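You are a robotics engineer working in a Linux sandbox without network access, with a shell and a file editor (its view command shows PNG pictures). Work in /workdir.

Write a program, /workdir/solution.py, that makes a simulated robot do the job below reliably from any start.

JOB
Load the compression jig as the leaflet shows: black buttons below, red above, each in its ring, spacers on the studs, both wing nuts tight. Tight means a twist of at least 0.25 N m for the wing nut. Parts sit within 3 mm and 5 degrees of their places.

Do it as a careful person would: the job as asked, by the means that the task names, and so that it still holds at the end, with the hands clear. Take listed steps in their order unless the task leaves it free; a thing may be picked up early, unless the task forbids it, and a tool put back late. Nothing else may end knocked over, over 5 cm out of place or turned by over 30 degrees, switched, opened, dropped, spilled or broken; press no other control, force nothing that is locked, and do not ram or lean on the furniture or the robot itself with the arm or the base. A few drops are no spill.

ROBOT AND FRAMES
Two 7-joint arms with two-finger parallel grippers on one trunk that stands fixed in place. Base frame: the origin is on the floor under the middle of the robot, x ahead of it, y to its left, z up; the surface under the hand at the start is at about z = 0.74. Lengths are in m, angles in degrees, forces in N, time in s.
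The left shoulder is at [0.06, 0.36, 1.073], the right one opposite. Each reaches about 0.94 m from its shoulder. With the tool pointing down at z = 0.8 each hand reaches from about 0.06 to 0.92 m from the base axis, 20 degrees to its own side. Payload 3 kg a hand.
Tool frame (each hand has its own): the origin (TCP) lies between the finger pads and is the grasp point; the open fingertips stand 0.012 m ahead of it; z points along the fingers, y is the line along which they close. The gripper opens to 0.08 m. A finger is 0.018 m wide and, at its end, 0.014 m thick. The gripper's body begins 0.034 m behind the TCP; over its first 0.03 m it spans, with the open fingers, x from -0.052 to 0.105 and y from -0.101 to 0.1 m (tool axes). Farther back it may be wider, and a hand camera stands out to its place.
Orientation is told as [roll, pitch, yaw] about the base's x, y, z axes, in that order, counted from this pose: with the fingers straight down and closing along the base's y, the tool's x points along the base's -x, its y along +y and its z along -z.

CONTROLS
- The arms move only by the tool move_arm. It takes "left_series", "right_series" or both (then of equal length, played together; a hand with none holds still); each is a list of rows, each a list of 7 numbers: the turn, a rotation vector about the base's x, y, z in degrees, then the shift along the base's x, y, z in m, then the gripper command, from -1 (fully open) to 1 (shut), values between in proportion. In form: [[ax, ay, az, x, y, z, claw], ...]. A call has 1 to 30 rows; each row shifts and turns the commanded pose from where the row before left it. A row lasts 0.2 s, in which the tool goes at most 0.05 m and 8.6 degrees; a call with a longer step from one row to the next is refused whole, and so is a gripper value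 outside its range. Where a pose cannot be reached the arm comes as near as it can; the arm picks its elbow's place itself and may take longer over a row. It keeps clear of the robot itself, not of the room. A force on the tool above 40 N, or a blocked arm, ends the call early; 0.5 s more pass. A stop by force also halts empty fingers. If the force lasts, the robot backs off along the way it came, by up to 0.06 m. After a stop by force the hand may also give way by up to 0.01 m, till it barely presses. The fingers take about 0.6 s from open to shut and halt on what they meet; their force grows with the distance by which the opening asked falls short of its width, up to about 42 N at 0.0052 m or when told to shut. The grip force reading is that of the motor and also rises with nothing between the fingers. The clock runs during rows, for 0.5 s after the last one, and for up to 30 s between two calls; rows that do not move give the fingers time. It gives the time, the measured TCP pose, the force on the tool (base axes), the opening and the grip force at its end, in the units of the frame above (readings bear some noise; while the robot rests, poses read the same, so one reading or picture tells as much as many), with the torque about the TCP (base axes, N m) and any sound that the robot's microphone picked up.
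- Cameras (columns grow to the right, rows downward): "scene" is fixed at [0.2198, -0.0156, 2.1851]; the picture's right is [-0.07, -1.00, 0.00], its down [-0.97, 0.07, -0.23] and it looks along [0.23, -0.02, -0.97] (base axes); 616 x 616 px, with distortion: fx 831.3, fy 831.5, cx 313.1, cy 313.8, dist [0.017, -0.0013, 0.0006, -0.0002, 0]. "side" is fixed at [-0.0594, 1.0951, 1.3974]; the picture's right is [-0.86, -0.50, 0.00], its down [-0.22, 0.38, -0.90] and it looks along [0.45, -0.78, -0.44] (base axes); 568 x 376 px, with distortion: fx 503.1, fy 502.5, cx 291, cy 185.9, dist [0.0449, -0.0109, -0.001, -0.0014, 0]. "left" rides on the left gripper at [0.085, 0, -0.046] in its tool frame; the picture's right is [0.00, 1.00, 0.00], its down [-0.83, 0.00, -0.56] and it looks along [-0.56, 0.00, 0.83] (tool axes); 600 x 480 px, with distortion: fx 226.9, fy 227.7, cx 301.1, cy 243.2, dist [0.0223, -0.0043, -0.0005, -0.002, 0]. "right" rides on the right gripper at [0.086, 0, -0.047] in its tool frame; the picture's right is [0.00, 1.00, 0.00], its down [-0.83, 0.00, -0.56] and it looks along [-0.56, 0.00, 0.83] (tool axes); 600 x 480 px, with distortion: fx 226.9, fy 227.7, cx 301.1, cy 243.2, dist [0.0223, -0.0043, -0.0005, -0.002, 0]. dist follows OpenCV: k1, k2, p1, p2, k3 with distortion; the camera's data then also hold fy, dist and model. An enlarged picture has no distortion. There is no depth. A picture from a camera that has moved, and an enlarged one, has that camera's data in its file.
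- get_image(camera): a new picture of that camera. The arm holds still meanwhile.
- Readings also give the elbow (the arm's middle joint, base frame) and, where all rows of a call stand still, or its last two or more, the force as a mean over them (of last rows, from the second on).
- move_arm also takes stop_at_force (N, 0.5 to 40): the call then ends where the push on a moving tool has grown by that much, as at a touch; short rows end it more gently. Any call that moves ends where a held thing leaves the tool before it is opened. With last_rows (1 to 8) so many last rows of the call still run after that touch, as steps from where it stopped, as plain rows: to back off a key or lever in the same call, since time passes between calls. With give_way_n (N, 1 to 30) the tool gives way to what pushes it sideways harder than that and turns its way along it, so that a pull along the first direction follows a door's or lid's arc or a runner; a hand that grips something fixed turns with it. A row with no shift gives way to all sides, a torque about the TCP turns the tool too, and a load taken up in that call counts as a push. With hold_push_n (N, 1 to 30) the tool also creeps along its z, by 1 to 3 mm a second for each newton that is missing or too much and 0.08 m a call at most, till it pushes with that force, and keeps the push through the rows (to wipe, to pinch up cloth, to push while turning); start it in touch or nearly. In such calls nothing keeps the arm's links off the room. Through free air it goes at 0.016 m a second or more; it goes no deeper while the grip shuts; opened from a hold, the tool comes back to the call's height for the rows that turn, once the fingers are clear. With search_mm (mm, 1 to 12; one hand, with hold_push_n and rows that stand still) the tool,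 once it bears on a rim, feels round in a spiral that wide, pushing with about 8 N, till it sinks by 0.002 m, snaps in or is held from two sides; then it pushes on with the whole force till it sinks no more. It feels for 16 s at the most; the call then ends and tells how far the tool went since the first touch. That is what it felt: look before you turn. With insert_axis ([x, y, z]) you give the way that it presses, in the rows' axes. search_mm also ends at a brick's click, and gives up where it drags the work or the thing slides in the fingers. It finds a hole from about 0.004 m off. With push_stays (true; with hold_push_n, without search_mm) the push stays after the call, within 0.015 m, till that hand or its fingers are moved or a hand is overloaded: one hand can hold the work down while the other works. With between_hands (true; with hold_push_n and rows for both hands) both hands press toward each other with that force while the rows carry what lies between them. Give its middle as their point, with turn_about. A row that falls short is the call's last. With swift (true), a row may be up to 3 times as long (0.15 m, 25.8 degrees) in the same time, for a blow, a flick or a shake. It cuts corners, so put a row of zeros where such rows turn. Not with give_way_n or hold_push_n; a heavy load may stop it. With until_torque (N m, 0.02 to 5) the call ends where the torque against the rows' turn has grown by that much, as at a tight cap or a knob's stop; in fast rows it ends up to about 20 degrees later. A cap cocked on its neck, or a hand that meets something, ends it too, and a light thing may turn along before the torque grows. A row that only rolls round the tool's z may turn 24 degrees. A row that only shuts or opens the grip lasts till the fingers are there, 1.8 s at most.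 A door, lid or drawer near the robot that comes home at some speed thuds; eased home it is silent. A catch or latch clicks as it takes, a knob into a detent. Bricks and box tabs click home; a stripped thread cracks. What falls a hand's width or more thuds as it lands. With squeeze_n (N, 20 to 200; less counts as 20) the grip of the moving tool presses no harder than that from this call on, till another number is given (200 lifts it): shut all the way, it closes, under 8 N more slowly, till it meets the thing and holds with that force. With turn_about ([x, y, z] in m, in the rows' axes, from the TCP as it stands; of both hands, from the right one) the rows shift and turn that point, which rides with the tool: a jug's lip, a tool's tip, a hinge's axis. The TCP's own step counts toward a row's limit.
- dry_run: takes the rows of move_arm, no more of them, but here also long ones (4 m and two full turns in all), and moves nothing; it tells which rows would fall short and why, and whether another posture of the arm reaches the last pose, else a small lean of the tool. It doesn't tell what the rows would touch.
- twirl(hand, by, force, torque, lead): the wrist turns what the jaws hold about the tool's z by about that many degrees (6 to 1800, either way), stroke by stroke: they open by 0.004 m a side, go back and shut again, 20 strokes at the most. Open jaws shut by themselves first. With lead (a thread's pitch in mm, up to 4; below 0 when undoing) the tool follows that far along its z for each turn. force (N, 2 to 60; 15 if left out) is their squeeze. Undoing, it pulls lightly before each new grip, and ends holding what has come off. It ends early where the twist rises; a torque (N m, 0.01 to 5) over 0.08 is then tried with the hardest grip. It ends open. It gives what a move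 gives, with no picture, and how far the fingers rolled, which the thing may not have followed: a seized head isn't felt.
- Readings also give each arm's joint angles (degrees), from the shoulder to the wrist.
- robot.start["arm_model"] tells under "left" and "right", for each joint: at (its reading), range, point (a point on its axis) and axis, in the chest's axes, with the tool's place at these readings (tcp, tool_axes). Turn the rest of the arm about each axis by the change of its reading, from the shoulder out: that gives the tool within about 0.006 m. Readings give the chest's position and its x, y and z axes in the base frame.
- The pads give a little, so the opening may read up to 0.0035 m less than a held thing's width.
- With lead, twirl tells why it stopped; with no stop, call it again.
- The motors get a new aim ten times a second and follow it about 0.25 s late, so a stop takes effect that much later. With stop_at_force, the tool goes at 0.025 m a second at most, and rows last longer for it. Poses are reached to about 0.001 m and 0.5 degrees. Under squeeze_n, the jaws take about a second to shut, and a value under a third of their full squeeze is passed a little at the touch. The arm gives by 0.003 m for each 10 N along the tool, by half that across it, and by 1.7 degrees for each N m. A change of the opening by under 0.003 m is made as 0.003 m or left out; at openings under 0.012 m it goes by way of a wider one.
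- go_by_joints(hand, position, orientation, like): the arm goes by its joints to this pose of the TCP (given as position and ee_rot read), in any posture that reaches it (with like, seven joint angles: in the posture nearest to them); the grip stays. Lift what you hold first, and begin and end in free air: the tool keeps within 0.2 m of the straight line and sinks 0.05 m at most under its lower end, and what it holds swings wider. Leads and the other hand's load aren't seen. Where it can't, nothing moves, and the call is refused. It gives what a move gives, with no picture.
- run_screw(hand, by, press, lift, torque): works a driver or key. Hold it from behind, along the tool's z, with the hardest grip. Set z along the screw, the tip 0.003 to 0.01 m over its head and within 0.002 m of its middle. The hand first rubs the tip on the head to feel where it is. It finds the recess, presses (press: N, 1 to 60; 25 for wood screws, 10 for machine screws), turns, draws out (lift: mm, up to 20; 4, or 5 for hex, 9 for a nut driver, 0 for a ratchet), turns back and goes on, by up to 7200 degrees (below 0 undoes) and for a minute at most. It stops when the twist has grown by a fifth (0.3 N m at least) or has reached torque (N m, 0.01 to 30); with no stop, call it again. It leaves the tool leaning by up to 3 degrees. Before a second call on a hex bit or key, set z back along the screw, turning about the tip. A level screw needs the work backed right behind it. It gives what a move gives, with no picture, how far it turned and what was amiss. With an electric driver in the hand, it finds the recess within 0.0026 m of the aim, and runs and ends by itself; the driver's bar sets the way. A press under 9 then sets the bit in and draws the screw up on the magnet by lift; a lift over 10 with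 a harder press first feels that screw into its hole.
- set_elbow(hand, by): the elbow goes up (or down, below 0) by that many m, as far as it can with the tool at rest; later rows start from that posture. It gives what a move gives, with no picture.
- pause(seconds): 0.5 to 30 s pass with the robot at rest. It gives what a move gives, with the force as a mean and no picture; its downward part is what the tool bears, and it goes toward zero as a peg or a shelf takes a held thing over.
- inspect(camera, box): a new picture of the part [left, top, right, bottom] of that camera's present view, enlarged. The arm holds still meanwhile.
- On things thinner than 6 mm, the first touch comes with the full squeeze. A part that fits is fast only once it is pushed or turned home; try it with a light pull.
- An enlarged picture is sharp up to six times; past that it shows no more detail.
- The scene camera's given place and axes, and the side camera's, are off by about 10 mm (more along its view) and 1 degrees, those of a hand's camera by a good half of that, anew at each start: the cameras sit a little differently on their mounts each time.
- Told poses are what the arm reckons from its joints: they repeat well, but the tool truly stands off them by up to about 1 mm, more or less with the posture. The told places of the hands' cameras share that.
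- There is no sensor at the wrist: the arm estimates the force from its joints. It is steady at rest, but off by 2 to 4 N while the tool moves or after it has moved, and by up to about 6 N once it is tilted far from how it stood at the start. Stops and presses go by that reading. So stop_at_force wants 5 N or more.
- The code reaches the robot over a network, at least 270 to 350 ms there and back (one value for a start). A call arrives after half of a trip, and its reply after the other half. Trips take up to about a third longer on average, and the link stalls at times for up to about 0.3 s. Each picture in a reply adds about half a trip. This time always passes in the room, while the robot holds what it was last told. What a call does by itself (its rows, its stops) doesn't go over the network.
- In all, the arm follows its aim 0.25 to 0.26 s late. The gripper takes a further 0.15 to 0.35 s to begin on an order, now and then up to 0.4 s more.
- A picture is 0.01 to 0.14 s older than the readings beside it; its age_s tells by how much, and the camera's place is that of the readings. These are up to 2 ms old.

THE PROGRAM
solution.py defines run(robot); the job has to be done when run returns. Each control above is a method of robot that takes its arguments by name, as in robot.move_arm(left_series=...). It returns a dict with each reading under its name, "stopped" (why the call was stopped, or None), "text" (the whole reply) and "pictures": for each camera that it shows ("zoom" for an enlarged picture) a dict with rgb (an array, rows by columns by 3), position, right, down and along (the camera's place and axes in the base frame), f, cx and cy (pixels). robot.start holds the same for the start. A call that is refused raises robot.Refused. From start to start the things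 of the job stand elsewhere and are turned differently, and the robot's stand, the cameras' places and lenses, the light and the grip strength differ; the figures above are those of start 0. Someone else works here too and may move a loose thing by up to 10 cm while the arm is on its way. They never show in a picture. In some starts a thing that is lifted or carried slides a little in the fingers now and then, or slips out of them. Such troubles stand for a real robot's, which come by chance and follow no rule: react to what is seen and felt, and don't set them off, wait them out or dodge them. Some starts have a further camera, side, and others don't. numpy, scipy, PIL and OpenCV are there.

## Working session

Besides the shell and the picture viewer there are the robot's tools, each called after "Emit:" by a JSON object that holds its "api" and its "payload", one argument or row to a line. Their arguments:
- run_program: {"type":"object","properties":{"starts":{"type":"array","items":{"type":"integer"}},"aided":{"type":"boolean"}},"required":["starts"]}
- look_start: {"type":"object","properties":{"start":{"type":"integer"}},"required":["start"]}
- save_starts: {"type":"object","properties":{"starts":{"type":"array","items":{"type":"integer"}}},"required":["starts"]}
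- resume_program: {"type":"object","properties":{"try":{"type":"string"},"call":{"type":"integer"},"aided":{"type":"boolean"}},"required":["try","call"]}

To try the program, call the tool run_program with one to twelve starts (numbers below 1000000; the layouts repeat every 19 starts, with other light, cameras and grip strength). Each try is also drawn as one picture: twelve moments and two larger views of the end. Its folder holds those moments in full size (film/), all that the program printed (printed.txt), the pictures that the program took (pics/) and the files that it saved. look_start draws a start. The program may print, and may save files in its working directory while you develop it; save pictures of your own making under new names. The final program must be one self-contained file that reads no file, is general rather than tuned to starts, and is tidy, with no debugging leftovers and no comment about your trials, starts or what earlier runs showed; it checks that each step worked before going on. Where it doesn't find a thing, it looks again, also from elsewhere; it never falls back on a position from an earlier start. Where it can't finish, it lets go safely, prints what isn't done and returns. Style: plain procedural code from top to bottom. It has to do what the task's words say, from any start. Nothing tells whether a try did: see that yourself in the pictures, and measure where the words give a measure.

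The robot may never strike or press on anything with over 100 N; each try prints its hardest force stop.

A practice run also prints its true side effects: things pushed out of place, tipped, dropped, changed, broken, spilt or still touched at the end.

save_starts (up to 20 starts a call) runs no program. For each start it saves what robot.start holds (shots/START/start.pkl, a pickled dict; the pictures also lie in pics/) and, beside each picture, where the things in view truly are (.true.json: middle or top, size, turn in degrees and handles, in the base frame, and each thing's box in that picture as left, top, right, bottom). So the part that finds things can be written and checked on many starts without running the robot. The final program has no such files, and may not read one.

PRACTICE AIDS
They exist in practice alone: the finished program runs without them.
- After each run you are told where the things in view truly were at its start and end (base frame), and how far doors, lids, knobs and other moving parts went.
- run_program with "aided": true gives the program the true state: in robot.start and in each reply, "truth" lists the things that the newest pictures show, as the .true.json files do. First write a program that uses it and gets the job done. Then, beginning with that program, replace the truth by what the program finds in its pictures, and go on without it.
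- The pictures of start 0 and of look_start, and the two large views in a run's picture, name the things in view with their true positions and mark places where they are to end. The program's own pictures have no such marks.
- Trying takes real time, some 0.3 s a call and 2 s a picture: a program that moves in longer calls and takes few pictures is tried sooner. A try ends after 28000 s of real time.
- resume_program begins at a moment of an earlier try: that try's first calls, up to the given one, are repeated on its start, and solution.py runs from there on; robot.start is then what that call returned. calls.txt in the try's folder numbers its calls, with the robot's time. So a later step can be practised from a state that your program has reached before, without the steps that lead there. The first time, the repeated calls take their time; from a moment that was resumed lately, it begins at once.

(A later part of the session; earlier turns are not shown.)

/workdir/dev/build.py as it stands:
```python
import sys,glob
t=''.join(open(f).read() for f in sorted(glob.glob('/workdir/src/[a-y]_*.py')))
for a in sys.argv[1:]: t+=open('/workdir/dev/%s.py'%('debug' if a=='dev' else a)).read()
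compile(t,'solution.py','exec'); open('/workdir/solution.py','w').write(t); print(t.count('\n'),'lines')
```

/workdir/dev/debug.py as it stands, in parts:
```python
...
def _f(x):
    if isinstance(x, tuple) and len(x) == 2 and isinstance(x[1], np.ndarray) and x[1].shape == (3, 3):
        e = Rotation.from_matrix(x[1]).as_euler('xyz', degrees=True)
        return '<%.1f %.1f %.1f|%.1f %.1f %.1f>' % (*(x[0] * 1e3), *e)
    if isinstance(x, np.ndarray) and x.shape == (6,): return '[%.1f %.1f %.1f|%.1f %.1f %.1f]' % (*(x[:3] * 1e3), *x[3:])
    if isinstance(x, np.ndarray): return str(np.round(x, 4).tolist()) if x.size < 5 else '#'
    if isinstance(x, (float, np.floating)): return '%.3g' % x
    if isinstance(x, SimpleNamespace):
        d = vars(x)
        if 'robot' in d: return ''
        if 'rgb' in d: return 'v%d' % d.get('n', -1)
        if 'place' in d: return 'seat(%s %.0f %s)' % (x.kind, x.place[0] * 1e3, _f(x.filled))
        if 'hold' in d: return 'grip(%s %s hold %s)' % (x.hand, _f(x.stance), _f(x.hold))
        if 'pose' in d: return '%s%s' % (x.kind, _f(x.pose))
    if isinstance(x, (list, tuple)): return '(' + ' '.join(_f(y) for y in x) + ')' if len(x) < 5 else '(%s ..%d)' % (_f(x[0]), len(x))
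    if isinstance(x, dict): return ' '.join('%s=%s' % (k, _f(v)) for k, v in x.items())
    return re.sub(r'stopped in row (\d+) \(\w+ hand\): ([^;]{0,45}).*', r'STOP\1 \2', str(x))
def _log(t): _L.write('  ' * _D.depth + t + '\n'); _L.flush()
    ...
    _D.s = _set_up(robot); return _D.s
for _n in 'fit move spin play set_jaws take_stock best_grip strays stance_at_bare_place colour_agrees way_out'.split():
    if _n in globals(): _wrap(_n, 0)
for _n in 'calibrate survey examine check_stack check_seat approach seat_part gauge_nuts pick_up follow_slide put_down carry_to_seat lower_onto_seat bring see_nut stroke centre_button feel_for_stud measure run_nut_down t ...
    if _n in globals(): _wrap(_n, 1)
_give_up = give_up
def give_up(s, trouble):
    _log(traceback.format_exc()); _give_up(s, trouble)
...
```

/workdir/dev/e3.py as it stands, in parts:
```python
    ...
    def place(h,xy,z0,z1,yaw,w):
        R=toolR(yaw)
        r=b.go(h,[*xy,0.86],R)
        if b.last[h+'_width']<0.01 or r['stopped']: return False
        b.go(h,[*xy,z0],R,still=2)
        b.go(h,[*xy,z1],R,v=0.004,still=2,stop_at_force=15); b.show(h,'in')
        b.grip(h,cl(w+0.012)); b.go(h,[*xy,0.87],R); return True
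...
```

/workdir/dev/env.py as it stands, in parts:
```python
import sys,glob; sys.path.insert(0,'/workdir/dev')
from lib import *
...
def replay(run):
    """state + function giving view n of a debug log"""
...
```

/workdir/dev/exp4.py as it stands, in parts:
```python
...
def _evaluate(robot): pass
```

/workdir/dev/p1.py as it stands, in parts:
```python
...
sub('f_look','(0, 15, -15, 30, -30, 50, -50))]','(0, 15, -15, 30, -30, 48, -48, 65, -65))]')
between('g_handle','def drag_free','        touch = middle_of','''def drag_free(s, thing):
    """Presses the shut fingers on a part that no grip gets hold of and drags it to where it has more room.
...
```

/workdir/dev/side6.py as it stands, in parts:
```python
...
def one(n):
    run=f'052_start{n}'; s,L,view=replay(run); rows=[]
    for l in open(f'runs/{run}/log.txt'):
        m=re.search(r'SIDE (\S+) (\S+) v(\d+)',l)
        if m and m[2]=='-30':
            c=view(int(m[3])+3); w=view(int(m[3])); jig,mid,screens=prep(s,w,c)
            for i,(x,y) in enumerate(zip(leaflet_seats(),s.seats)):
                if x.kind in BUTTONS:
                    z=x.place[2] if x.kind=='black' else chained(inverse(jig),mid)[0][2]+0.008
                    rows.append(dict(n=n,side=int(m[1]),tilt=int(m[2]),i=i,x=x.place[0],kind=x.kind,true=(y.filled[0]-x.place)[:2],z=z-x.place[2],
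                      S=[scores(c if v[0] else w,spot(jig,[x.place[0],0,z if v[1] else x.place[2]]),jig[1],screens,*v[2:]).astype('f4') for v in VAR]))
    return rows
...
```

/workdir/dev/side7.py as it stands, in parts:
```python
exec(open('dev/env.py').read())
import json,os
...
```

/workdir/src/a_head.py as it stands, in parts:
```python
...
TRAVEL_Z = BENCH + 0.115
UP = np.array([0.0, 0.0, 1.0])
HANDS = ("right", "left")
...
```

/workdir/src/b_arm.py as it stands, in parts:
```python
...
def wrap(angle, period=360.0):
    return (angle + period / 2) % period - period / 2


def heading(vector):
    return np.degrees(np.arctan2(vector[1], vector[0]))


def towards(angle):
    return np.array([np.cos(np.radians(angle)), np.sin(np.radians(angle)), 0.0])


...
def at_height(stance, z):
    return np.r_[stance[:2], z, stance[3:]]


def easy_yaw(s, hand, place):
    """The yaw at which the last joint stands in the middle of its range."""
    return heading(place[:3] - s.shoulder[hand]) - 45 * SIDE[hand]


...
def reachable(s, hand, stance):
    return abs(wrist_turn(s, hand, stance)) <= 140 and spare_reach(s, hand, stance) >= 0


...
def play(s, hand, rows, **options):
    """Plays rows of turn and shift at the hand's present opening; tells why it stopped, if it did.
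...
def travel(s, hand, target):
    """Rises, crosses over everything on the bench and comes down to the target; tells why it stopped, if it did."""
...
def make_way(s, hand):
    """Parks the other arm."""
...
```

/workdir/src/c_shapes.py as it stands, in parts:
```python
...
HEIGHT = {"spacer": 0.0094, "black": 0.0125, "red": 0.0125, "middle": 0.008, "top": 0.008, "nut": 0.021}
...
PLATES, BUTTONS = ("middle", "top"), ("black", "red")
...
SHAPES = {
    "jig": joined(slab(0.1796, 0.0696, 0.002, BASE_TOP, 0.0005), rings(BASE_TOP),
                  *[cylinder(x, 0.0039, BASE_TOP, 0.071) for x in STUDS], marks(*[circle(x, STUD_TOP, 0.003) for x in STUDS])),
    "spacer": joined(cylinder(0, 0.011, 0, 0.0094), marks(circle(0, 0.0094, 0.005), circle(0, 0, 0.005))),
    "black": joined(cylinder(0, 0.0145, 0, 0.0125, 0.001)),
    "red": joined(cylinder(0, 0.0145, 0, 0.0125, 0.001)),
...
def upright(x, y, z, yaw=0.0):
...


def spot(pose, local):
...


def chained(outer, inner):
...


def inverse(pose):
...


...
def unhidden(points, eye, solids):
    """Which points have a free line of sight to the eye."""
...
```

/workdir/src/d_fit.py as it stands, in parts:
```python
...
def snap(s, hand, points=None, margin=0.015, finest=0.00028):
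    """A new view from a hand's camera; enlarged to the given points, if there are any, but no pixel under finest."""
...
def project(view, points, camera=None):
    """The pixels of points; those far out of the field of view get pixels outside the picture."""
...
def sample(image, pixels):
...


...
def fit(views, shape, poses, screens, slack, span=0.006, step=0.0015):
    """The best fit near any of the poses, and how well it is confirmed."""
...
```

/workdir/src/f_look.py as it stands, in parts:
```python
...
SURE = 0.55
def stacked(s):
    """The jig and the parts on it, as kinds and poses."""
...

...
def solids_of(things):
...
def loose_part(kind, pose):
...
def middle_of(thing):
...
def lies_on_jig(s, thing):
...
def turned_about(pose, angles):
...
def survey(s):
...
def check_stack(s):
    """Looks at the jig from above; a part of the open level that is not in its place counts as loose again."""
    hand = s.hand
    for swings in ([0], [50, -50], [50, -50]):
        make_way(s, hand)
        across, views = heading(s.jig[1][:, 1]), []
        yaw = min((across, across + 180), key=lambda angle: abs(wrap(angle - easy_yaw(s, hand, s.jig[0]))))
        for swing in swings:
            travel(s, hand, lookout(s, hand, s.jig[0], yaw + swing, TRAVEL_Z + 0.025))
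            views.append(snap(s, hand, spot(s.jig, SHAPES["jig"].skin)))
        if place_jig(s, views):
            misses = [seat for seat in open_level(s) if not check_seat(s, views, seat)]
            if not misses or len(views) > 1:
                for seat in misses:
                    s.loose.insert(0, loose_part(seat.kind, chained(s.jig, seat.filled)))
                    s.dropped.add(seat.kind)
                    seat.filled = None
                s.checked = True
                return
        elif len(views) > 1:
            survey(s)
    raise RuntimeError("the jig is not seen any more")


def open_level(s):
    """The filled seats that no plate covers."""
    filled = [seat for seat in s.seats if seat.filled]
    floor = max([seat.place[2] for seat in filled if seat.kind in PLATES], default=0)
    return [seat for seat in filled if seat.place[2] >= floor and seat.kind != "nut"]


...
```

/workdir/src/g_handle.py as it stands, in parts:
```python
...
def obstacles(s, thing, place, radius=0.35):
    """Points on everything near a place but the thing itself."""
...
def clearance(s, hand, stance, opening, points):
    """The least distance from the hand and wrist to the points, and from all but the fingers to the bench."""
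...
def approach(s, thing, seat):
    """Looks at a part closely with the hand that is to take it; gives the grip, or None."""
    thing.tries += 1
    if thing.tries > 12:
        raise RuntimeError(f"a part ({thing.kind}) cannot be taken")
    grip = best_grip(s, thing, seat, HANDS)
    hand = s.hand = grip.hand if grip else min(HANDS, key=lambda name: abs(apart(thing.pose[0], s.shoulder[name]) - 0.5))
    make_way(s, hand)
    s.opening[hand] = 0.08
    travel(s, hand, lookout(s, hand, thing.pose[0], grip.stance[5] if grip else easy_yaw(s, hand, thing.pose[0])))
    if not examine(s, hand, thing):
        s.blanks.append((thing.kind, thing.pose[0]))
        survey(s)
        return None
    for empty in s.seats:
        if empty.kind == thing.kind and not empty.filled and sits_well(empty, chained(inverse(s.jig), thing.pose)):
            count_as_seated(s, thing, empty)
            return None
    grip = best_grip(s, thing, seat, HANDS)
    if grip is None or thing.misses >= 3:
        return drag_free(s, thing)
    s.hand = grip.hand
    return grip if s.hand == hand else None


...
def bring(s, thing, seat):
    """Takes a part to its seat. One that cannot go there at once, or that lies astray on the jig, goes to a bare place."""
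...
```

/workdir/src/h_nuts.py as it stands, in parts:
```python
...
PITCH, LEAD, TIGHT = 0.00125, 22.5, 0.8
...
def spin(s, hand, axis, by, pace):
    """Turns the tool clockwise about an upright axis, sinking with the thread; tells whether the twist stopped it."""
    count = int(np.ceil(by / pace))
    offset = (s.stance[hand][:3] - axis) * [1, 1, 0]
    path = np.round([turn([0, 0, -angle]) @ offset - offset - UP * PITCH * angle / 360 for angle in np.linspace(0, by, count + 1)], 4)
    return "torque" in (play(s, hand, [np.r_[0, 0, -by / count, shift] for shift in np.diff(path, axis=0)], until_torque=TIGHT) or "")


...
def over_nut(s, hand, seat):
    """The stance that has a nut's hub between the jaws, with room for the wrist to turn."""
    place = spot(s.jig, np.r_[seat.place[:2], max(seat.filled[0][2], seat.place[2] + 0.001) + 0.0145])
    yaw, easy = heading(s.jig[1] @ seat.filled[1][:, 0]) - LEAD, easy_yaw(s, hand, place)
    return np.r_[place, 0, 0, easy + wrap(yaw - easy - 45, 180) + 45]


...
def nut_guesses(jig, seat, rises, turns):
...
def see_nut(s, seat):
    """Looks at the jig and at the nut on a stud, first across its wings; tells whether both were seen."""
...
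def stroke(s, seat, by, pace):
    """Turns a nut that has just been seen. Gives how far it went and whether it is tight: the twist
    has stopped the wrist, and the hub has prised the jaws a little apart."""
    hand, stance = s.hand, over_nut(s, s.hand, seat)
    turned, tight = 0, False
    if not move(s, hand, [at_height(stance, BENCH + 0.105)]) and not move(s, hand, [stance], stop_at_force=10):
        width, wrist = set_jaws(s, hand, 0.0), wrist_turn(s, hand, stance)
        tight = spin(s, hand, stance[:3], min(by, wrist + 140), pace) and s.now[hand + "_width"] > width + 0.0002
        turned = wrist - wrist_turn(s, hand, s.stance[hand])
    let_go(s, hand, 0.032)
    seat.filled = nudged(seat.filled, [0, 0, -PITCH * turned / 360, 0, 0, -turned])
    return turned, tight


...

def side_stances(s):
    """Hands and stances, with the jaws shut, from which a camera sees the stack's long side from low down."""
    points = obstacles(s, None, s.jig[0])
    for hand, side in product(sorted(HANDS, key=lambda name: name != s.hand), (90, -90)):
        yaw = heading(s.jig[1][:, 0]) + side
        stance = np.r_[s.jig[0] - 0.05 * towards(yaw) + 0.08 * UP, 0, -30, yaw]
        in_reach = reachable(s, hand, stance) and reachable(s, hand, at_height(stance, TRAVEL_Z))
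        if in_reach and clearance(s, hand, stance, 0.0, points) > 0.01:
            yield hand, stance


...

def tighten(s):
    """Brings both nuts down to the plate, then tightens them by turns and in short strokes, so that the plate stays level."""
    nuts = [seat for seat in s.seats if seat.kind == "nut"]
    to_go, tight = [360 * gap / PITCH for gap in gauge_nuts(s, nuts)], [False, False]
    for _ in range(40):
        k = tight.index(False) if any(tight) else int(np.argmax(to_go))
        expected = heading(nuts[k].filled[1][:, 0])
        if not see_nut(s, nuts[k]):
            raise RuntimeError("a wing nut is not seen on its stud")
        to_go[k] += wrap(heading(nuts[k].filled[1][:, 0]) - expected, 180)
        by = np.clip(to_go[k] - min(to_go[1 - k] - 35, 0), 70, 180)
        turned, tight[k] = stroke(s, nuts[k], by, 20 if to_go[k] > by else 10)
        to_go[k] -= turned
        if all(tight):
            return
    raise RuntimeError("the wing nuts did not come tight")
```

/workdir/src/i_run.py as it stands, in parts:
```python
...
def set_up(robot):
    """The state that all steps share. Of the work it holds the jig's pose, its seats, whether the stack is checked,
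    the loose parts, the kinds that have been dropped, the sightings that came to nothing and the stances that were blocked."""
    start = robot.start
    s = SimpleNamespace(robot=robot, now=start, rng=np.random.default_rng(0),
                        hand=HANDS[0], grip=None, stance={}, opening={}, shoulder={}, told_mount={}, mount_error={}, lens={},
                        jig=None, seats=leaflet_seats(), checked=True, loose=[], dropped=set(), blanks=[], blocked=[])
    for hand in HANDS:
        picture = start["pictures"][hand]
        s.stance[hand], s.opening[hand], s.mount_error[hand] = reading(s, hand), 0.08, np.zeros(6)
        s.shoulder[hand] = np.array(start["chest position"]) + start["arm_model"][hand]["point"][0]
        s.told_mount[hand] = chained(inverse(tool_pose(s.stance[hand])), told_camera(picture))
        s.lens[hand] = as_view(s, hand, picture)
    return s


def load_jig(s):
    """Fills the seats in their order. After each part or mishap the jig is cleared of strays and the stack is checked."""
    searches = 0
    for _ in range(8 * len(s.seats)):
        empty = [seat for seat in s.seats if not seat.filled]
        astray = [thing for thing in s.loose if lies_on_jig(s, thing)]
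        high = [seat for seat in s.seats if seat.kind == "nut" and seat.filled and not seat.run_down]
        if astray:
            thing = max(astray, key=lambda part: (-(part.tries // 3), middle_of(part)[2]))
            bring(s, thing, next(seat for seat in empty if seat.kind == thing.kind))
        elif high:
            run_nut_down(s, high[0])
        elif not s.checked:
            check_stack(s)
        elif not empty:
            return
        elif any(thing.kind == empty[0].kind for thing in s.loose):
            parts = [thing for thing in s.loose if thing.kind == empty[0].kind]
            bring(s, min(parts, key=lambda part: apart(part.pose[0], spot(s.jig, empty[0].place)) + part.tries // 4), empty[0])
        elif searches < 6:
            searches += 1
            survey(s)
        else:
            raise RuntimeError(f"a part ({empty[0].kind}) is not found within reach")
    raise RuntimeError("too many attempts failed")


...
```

```bash
cd /workdir; cp -r src src_bak_ctx12a; cat > /tmp/e2.py <<'E'
import sys; sys.path.insert(0,'/workdir/dev'); from ed import sub
# --- looking
sub('f_look','''                for seat in misses:
                    s.loose.insert(0, loose_part(seat.kind, chained(s.jig, seat.filled)))
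                    s.dropped.add(seat.kind)
                    seat.filled = None
''','''                for seat in misses:
                    count_as_loose(s, seat)
''')
sub('f_look','''def open_level(s):''','''def count_as_loose(s, seat):
    s.loose.insert(0, loose_part(seat.kind, chained(s.jig, seat.filled)))
    s.dropped.add(seat.kind)
    seat.filled, seat.run_down = None, False


def open_level(s):''')
# --- handling
sub('g_handle','''    for empty in s.seats:
        if empty.kind''','''    for empty in [] if s.unloading else s.seats:
        if empty.kind''')
open('/workdir/src/g_handle.py','a').write('''

def clear_jig(s):
    """Takes what lies loose on the jig off it, from the top down."""
    for _ in range(40):
        astray = [thing for thing in s.loose if lies_on_jig(s, thing)]
        if not astray:
            return
        thing = max(astray, key=lambda part: (-(part.tries // 3), middle_of(part)[2]))
        bring(s, thing, next(seat for seat in s.seats if seat.kind == thing.kind and not seat.filled))
    raise RuntimeError("a stray part cannot be taken off the jig")
''')
# --- nuts
sub('h_nuts','''    """Turns the tool clockwise about an upright axis, sinking with the thread; tells whether the twist stopped it."""
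    count = int(np.ceil(by / pace))''','''    """Turns the tool about an upright axis, clockwise if by is positive, and follows the thread; tells whether the twist stopped it."""
    count = int(np.ceil(abs(by) / pace))''')
sub('h_nuts','''    return "torque" in (play(s, hand, [np.r_[0, 0, -by / count, shift] for shift in np.diff(path, axis=0)], until_torque=TIGHT) or "")''',
'''    rows = [np.r_[0, 0, -by / count, shift] for shift in np.diff(path, axis=0)]
    return "torque" in (play(s, hand, rows, until_torque=TIGHT if by > 0 else 2 * TIGHT) or "")''')
sub('h_nuts','''    place = spot(s.jig, np.r_[seat.place[:2], max(seat.filled[0][2], seat.place[2] + 0.001) + 0.0145])
    yaw, easy = heading(s.jig[1] @ seat.filled[1][:, 0]) - LEAD, easy_yaw(s, hand, place)
    return np.r_[place, 0, 0, easy + wrap(yaw - easy - 45, 180) + 45]''','''    place = spot(s.jig, np.r_[seat.place[:2], max(seat.filled[0][2], seat.place[2] + 0.001) + 0.0145])
    way = -1 if s.unloading else 1
    yaw, start = heading(s.jig[1] @ seat.filled[1][:, 0]) - way * LEAD, easy_yaw(s, hand, place) + 45 * way
    return np.r_[place, 0, 0, start + wrap(yaw - start, 180)]''')
sub('h_nuts','''stance[:3], min(by, wrist + 140), pace)''','''stance[:3], np.clip(by, wrist - 140, wrist + 140), pace)''')
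t=open('/workdir/src/h_nuts.py').read()
a=t.index('def side_stances'); b=t.index('def tighten')
t=t[:a]+'''def side_views(s, angles):
    """Looks at the stack from low down, at such of the angles to its length as a hand can reach.
    Gives the views that show the jig well, each with the jig's pose as it is seen there."""
    points, waiting = obstacles(s, None, s.jig[0]), list(angles)
    for hand, angle in product(sorted(HANDS, key=lambda name: name != s.hand), angles):
        yaw = heading(s.jig[1][:, 0]) + angle
        stance = np.r_[s.jig[0] - 0.05 * towards(yaw) + 0.08 * UP, 0, -30, yaw]
        in_reach = reachable(s, hand, stance) and reachable(s, hand, at_height(stance, TRAVEL_Z))
        if angle in waiting and in_reach and clearance(s, hand, stance, 0.0, points) > 0.01:
            make_way(s, hand)
            s.opening[hand] = 0.0
            travel(s, hand, stance)
            view = snap(s, hand, spot(s.jig, SHAPES["jig"].skin), 0.01)
            guesses = turned_about(s.jig, (0, -3, 3))
            jig, quality = fit([view], SHAPES["jig"], guesses, solids_of(stacked(s)[1:]), [0.003, 0.003, 0.001, 0.3, 0.3, 2])
            if quality > SURE:
                waiting.remove(angle)
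                yield view, jig


def gauge_nuts(s, nuts):
    """The gaps between the nuts and the top plate, from the side where they show best, or else as seen from above."""
    for view, jig in side_views(s, (90, -90)):
        plate = chained(jig, upright(0, 0, nuts[0].place[2] - HEIGHT["top"]))
        found = [fit([view], SHAPES["top"], [plate], [], [0.001, 0.001, 0.0005, 0.2, 0.2, 1], 0, 0.001)]
        for seat in nuts:
            close = snap(s, view.hand, spot(chained(jig, seat.filled), SHAPES["nut"].skin), 0.006, 0.00012)
            guesses = nut_guesses(jig, seat, np.arange(-0.002, 0.003, 0.0005), range(-15, 16, 5))
            found.append(fit([close], SHAPES["nut"], guesses, [], [0.0007, 0.0007, 0.003, 0.4, 0.4, 6], 0.001, 0.0005))
        if min(score for _, score in found) > SURE:
            return [chained(inverse(found[0][0]), pose)[0][2] - HEIGHT["top"] for pose, _ in found[1:]]
    return [seat.filled[0][2] - seat.place[2] for seat in nuts]


'''+t[b:]+'''

def undo_nuts(s):
    """Undoes the nuts by turns till both lie free on their studs, which takes under eight turns."""
    nuts, to_go = [seat for seat in s.seats if seat.kind == "nut"], [8 * 360, 8 * 360]
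    for _ in range(50):
        k = int(np.argmax(to_go))
        if to_go[k] < 90:
            return
        to_go[k] += stroke(s, nuts[k], -180, 20)[0] if see_nut(s, nuts[k]) else -to_go[k]
    raise RuntimeError("a wing nut does not come off")


# ---------------------------------------------------------------- the buttons under load
# Tightening can make a button creep out of its ring, so the buttons are measured again from the side.

SQUASH, FARTHEST = 0.0005, 0.0025


def outline_scores(view, middles, screens):
    """For each of some middles, how well a dark button there on a bright plate explains a side view.
    Only its flanks and lower corners count, since its front runs into its own mirror image."""
    facing = heading(view.camera[0] - middles.mean(0))
    flanks = [0.0145 * towards(facing + angle) + z * UP for angle in (-83, 83) for z in np.arange(-0.005, 0.005, 0.0007)]
    corners = [0.0135 * towards(facing + side * angle) - 0.006 * UP for side in (-1, 1) for angle in range(34, 66, 4)]
    outside, rim, inside = (middles[:, None] + scale * np.array(flanks + corners) for scale in (1.03, 0.97, 0.91))
    light = np.sqrt(np.clip(cv2.GaussianBlur(view.rgb[..., 1], (0, 0), 0.8) / view.white[1], 0, 1))
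    contrast = sum(weight * sample(light, project(view, points)) for weight, points in ((1, outside), (-1, rim), (-0.5, inside)))
    shown = unhidden(rim.reshape(-1, 3), view.camera[0], screens).reshape(contrast.shape)
    return (contrast * shown).sum(1) / (shown.sum(1) + 3)


def button_offset(s, seat, looks):
    """How far a button is from the middle of its ring in the side views."""
    ticks = np.arange(-28, 29) * 0.00025
    shifts, scores = np.array(list(product(ticks, ticks, [0.006 - SQUASH * (seat.kind == "red")]))), 0
    for view, jig in looks:
        plates = [(other.kind, chained(jig, upright(*(other.place - SQUASH * UP)))) for other in s.seats if other.kind in PLATES]
        scores += outline_scores(view, spot(jig, seat.place + shifts), solids_of(plates))
    return np.hypot(*shifts[scores.argmax(), :2])


def crept_buttons(s):
    """The seats of the buttons that have left their rings, lowest first."""
    for _ in range(2):
        looks = list(side_views(s, (78, 102, -78, -102)))
        if len(looks) > 1:
            return [seat for seat in s.seats if seat.kind in BUTTONS and button_offset(s, seat, looks) > FARTHEST]
        survey(s)
    print("The buttons could not be seen from the side after tightening.")
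    return []
'''
open('/workdir/src/h_nuts.py','w').write(t)
# --- run
sub('i_run','''the jig's pose, its seats, whether the stack is checked,
    the loose parts, the kinds that have been dropped, the sightings that came to nothing and the stances that were blocked."""''',
'''the jig's pose, its seats, whether the stack is checked or being
    unloaded, the loose parts, the kinds that have been dropped, the sightings that came to nothing and the stances that were blocked."""''')
sub('i_run','''checked=True, loose''','''checked=True, unloading=False, loose''')
sub('i_run','''        empty = [seat for seat in s.seats if not seat.filled]
        astray = [thing for thing in s.loose if lies_on_jig(s, thing)]
''','''        clear_jig(s)
        empty = [seat for seat in s.seats if not seat.filled]
''')
sub('i_run','''        if astray:
            thing = max(astray, key=lambda part: (-(part.tries // 3), middle_of(part)[2]))
            bring(s, thing, next(seat for seat in empty if seat.kind == thing.kind))
        elif high:''','''        if high:''')
sub('i_run','''def give_up(s, trouble):''','''def unload(s, button):
    """Takes off the nuts and all that lies higher than a button, so that the next check of the stack sets it right."""
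    survey(s)
    s.unloading = True
    undo_nuts(s)
    for seat in s.seats[::-1]:
        if seat.filled and seat.place[2] > button.place[2]:
            count_as_loose(s, seat)
            clear_jig(s)
    s.unloading = s.checked = False


def give_up(s, trouble):''')
sub('i_run','''        load_jig(s)
        tighten(s)
        print("The jig is loaded and both wing nuts are tight.")
''','''        for rounds_left in (3, 2, 1, 0):
            load_jig(s)
            tighten(s)
            crept = crept_buttons(s)
            if not crept or not rounds_left:
                break
            unload(s, crept[0])
        print(f"Not done: a {crept[0].kind} button is off its ring." if crept else "The jig is loaded and both wing nuts are tight.")
''')
E
python3 /tmp/e2.py; sed -i "s/gauge_nuts pick_up/gauge_nuts crept_buttons unload undo_nuts pick_up/; s/colour_agrees way_out/colour_agrees way_out button_offset/" dev/debug.py
cat > dev/side9.py <<'E'
exec(open('dev/env.py').read())
import re
SQUASH=0
E=[]
for n in [100,102,103,104,105,107,108,109,110,112]:
    run=f'052_start{n}'; s,L,view=replay(run); looks=[]
    for l in open(f'runs/{run}/log.txt'):
        m=re.search(r'SIDE (\S+) (\S+) v(\d+)',l)
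        if m and m[2]=='-30':
            w=view(int(m[3])); looks.append((w,fit([w],SHAPES['jig'],turned_about(s.jig,(0,-3,3)),solids_of(stacked(s)[1:]),[0.003,0.003,0.001,0.3,0.3,2])[0]))
    r=[(np.hypot(*(x.filled[0]-x.place)[:2])*1e3,button_offset(s,x,looks)*1e3) for x in s.seats if x.kind in BUTTONS]
    print(n,len(looks),' | '.join('%.1f %.1f'%q for q in r)); E+=[b-a for a,b in r]
print(np.mean(E),np.std(E))
E
time python3 dev/side9.py
```

```text
100 2 1.5 1.8 | 1.6 2.7 | 3.5 3.6 | 4.5 4.5 | 2.3 2.2 | 5.2 5.3
102 2 0.0 0.2 | 1.7 2.0 | 2.0 2.0 | 5.2 5.7 | 3.2 3.3 | 3.8 4.3
103 2 3.2 3.3 | 3.4 3.6 | 1.8 2.5 | 3.6 2.8 | 2.5 2.3 | 2.0 2.4
104 1 2.1 2.2 | 0.4 0.6 | 2.4 2.1 | 2.9 3.4 | 2.3 3.5 | 3.4 3.1
105 2 4.7 5.2 | 1.0 0.8 | 0.5 0.6 | 2.1 3.2 | 0.7 0.2 | 2.9 2.5
107 2 0.4 0.7 | 5.0 4.9 | 0.8 1.0 | 1.1 1.0 | 2.6 2.6 | 2.3 2.8
108 2 4.5 4.6 | 2.5 2.5 | 2.2 1.8 | 4.4 4.4 | 6.0 6.2 | 1.3 1.5
109 2 3.0 3.3 | 1.9 2.5 | 3.0 3.3 | 0.4 0.5 | 2.0 1.8 | 0.4 0.4
110 1 2.8 2.9 | 0.6 0.8 | 1.8 2.4 | 2.5 3.8 | 2.8 2.6 | 0.1 1.3
112 2 4.4 4.7 | 4.8 4.7 | 4.2 4.4 | 0.2 0.4 | 3.6 3.0 | 4.5 4.8
0.17095842735053732 0.4092056564971591
real	0m15.013s
user	0m23.358s
sys	0m0.363s
```

```bash
cd /workdir; cat > dev/exp12.py <<'E'

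# ======== dev experiment: one forced rework (bounded)
_crept0 = crept_buttons; _rounds = []
def crept_buttons(s):
    real = _crept0(s); _rounds.append(1)
    if _D.truth: _evaluate(s.robot)
    if len(_rounds) == 1 and not real:
        _log('FORCED'); return [s.seats[2 if int(abs(s.jig[0][0]) * 1e6) % 2 else 8]]
    return real
E
python3 dev/build.py dev exp12
```

```text
1770 lines
```

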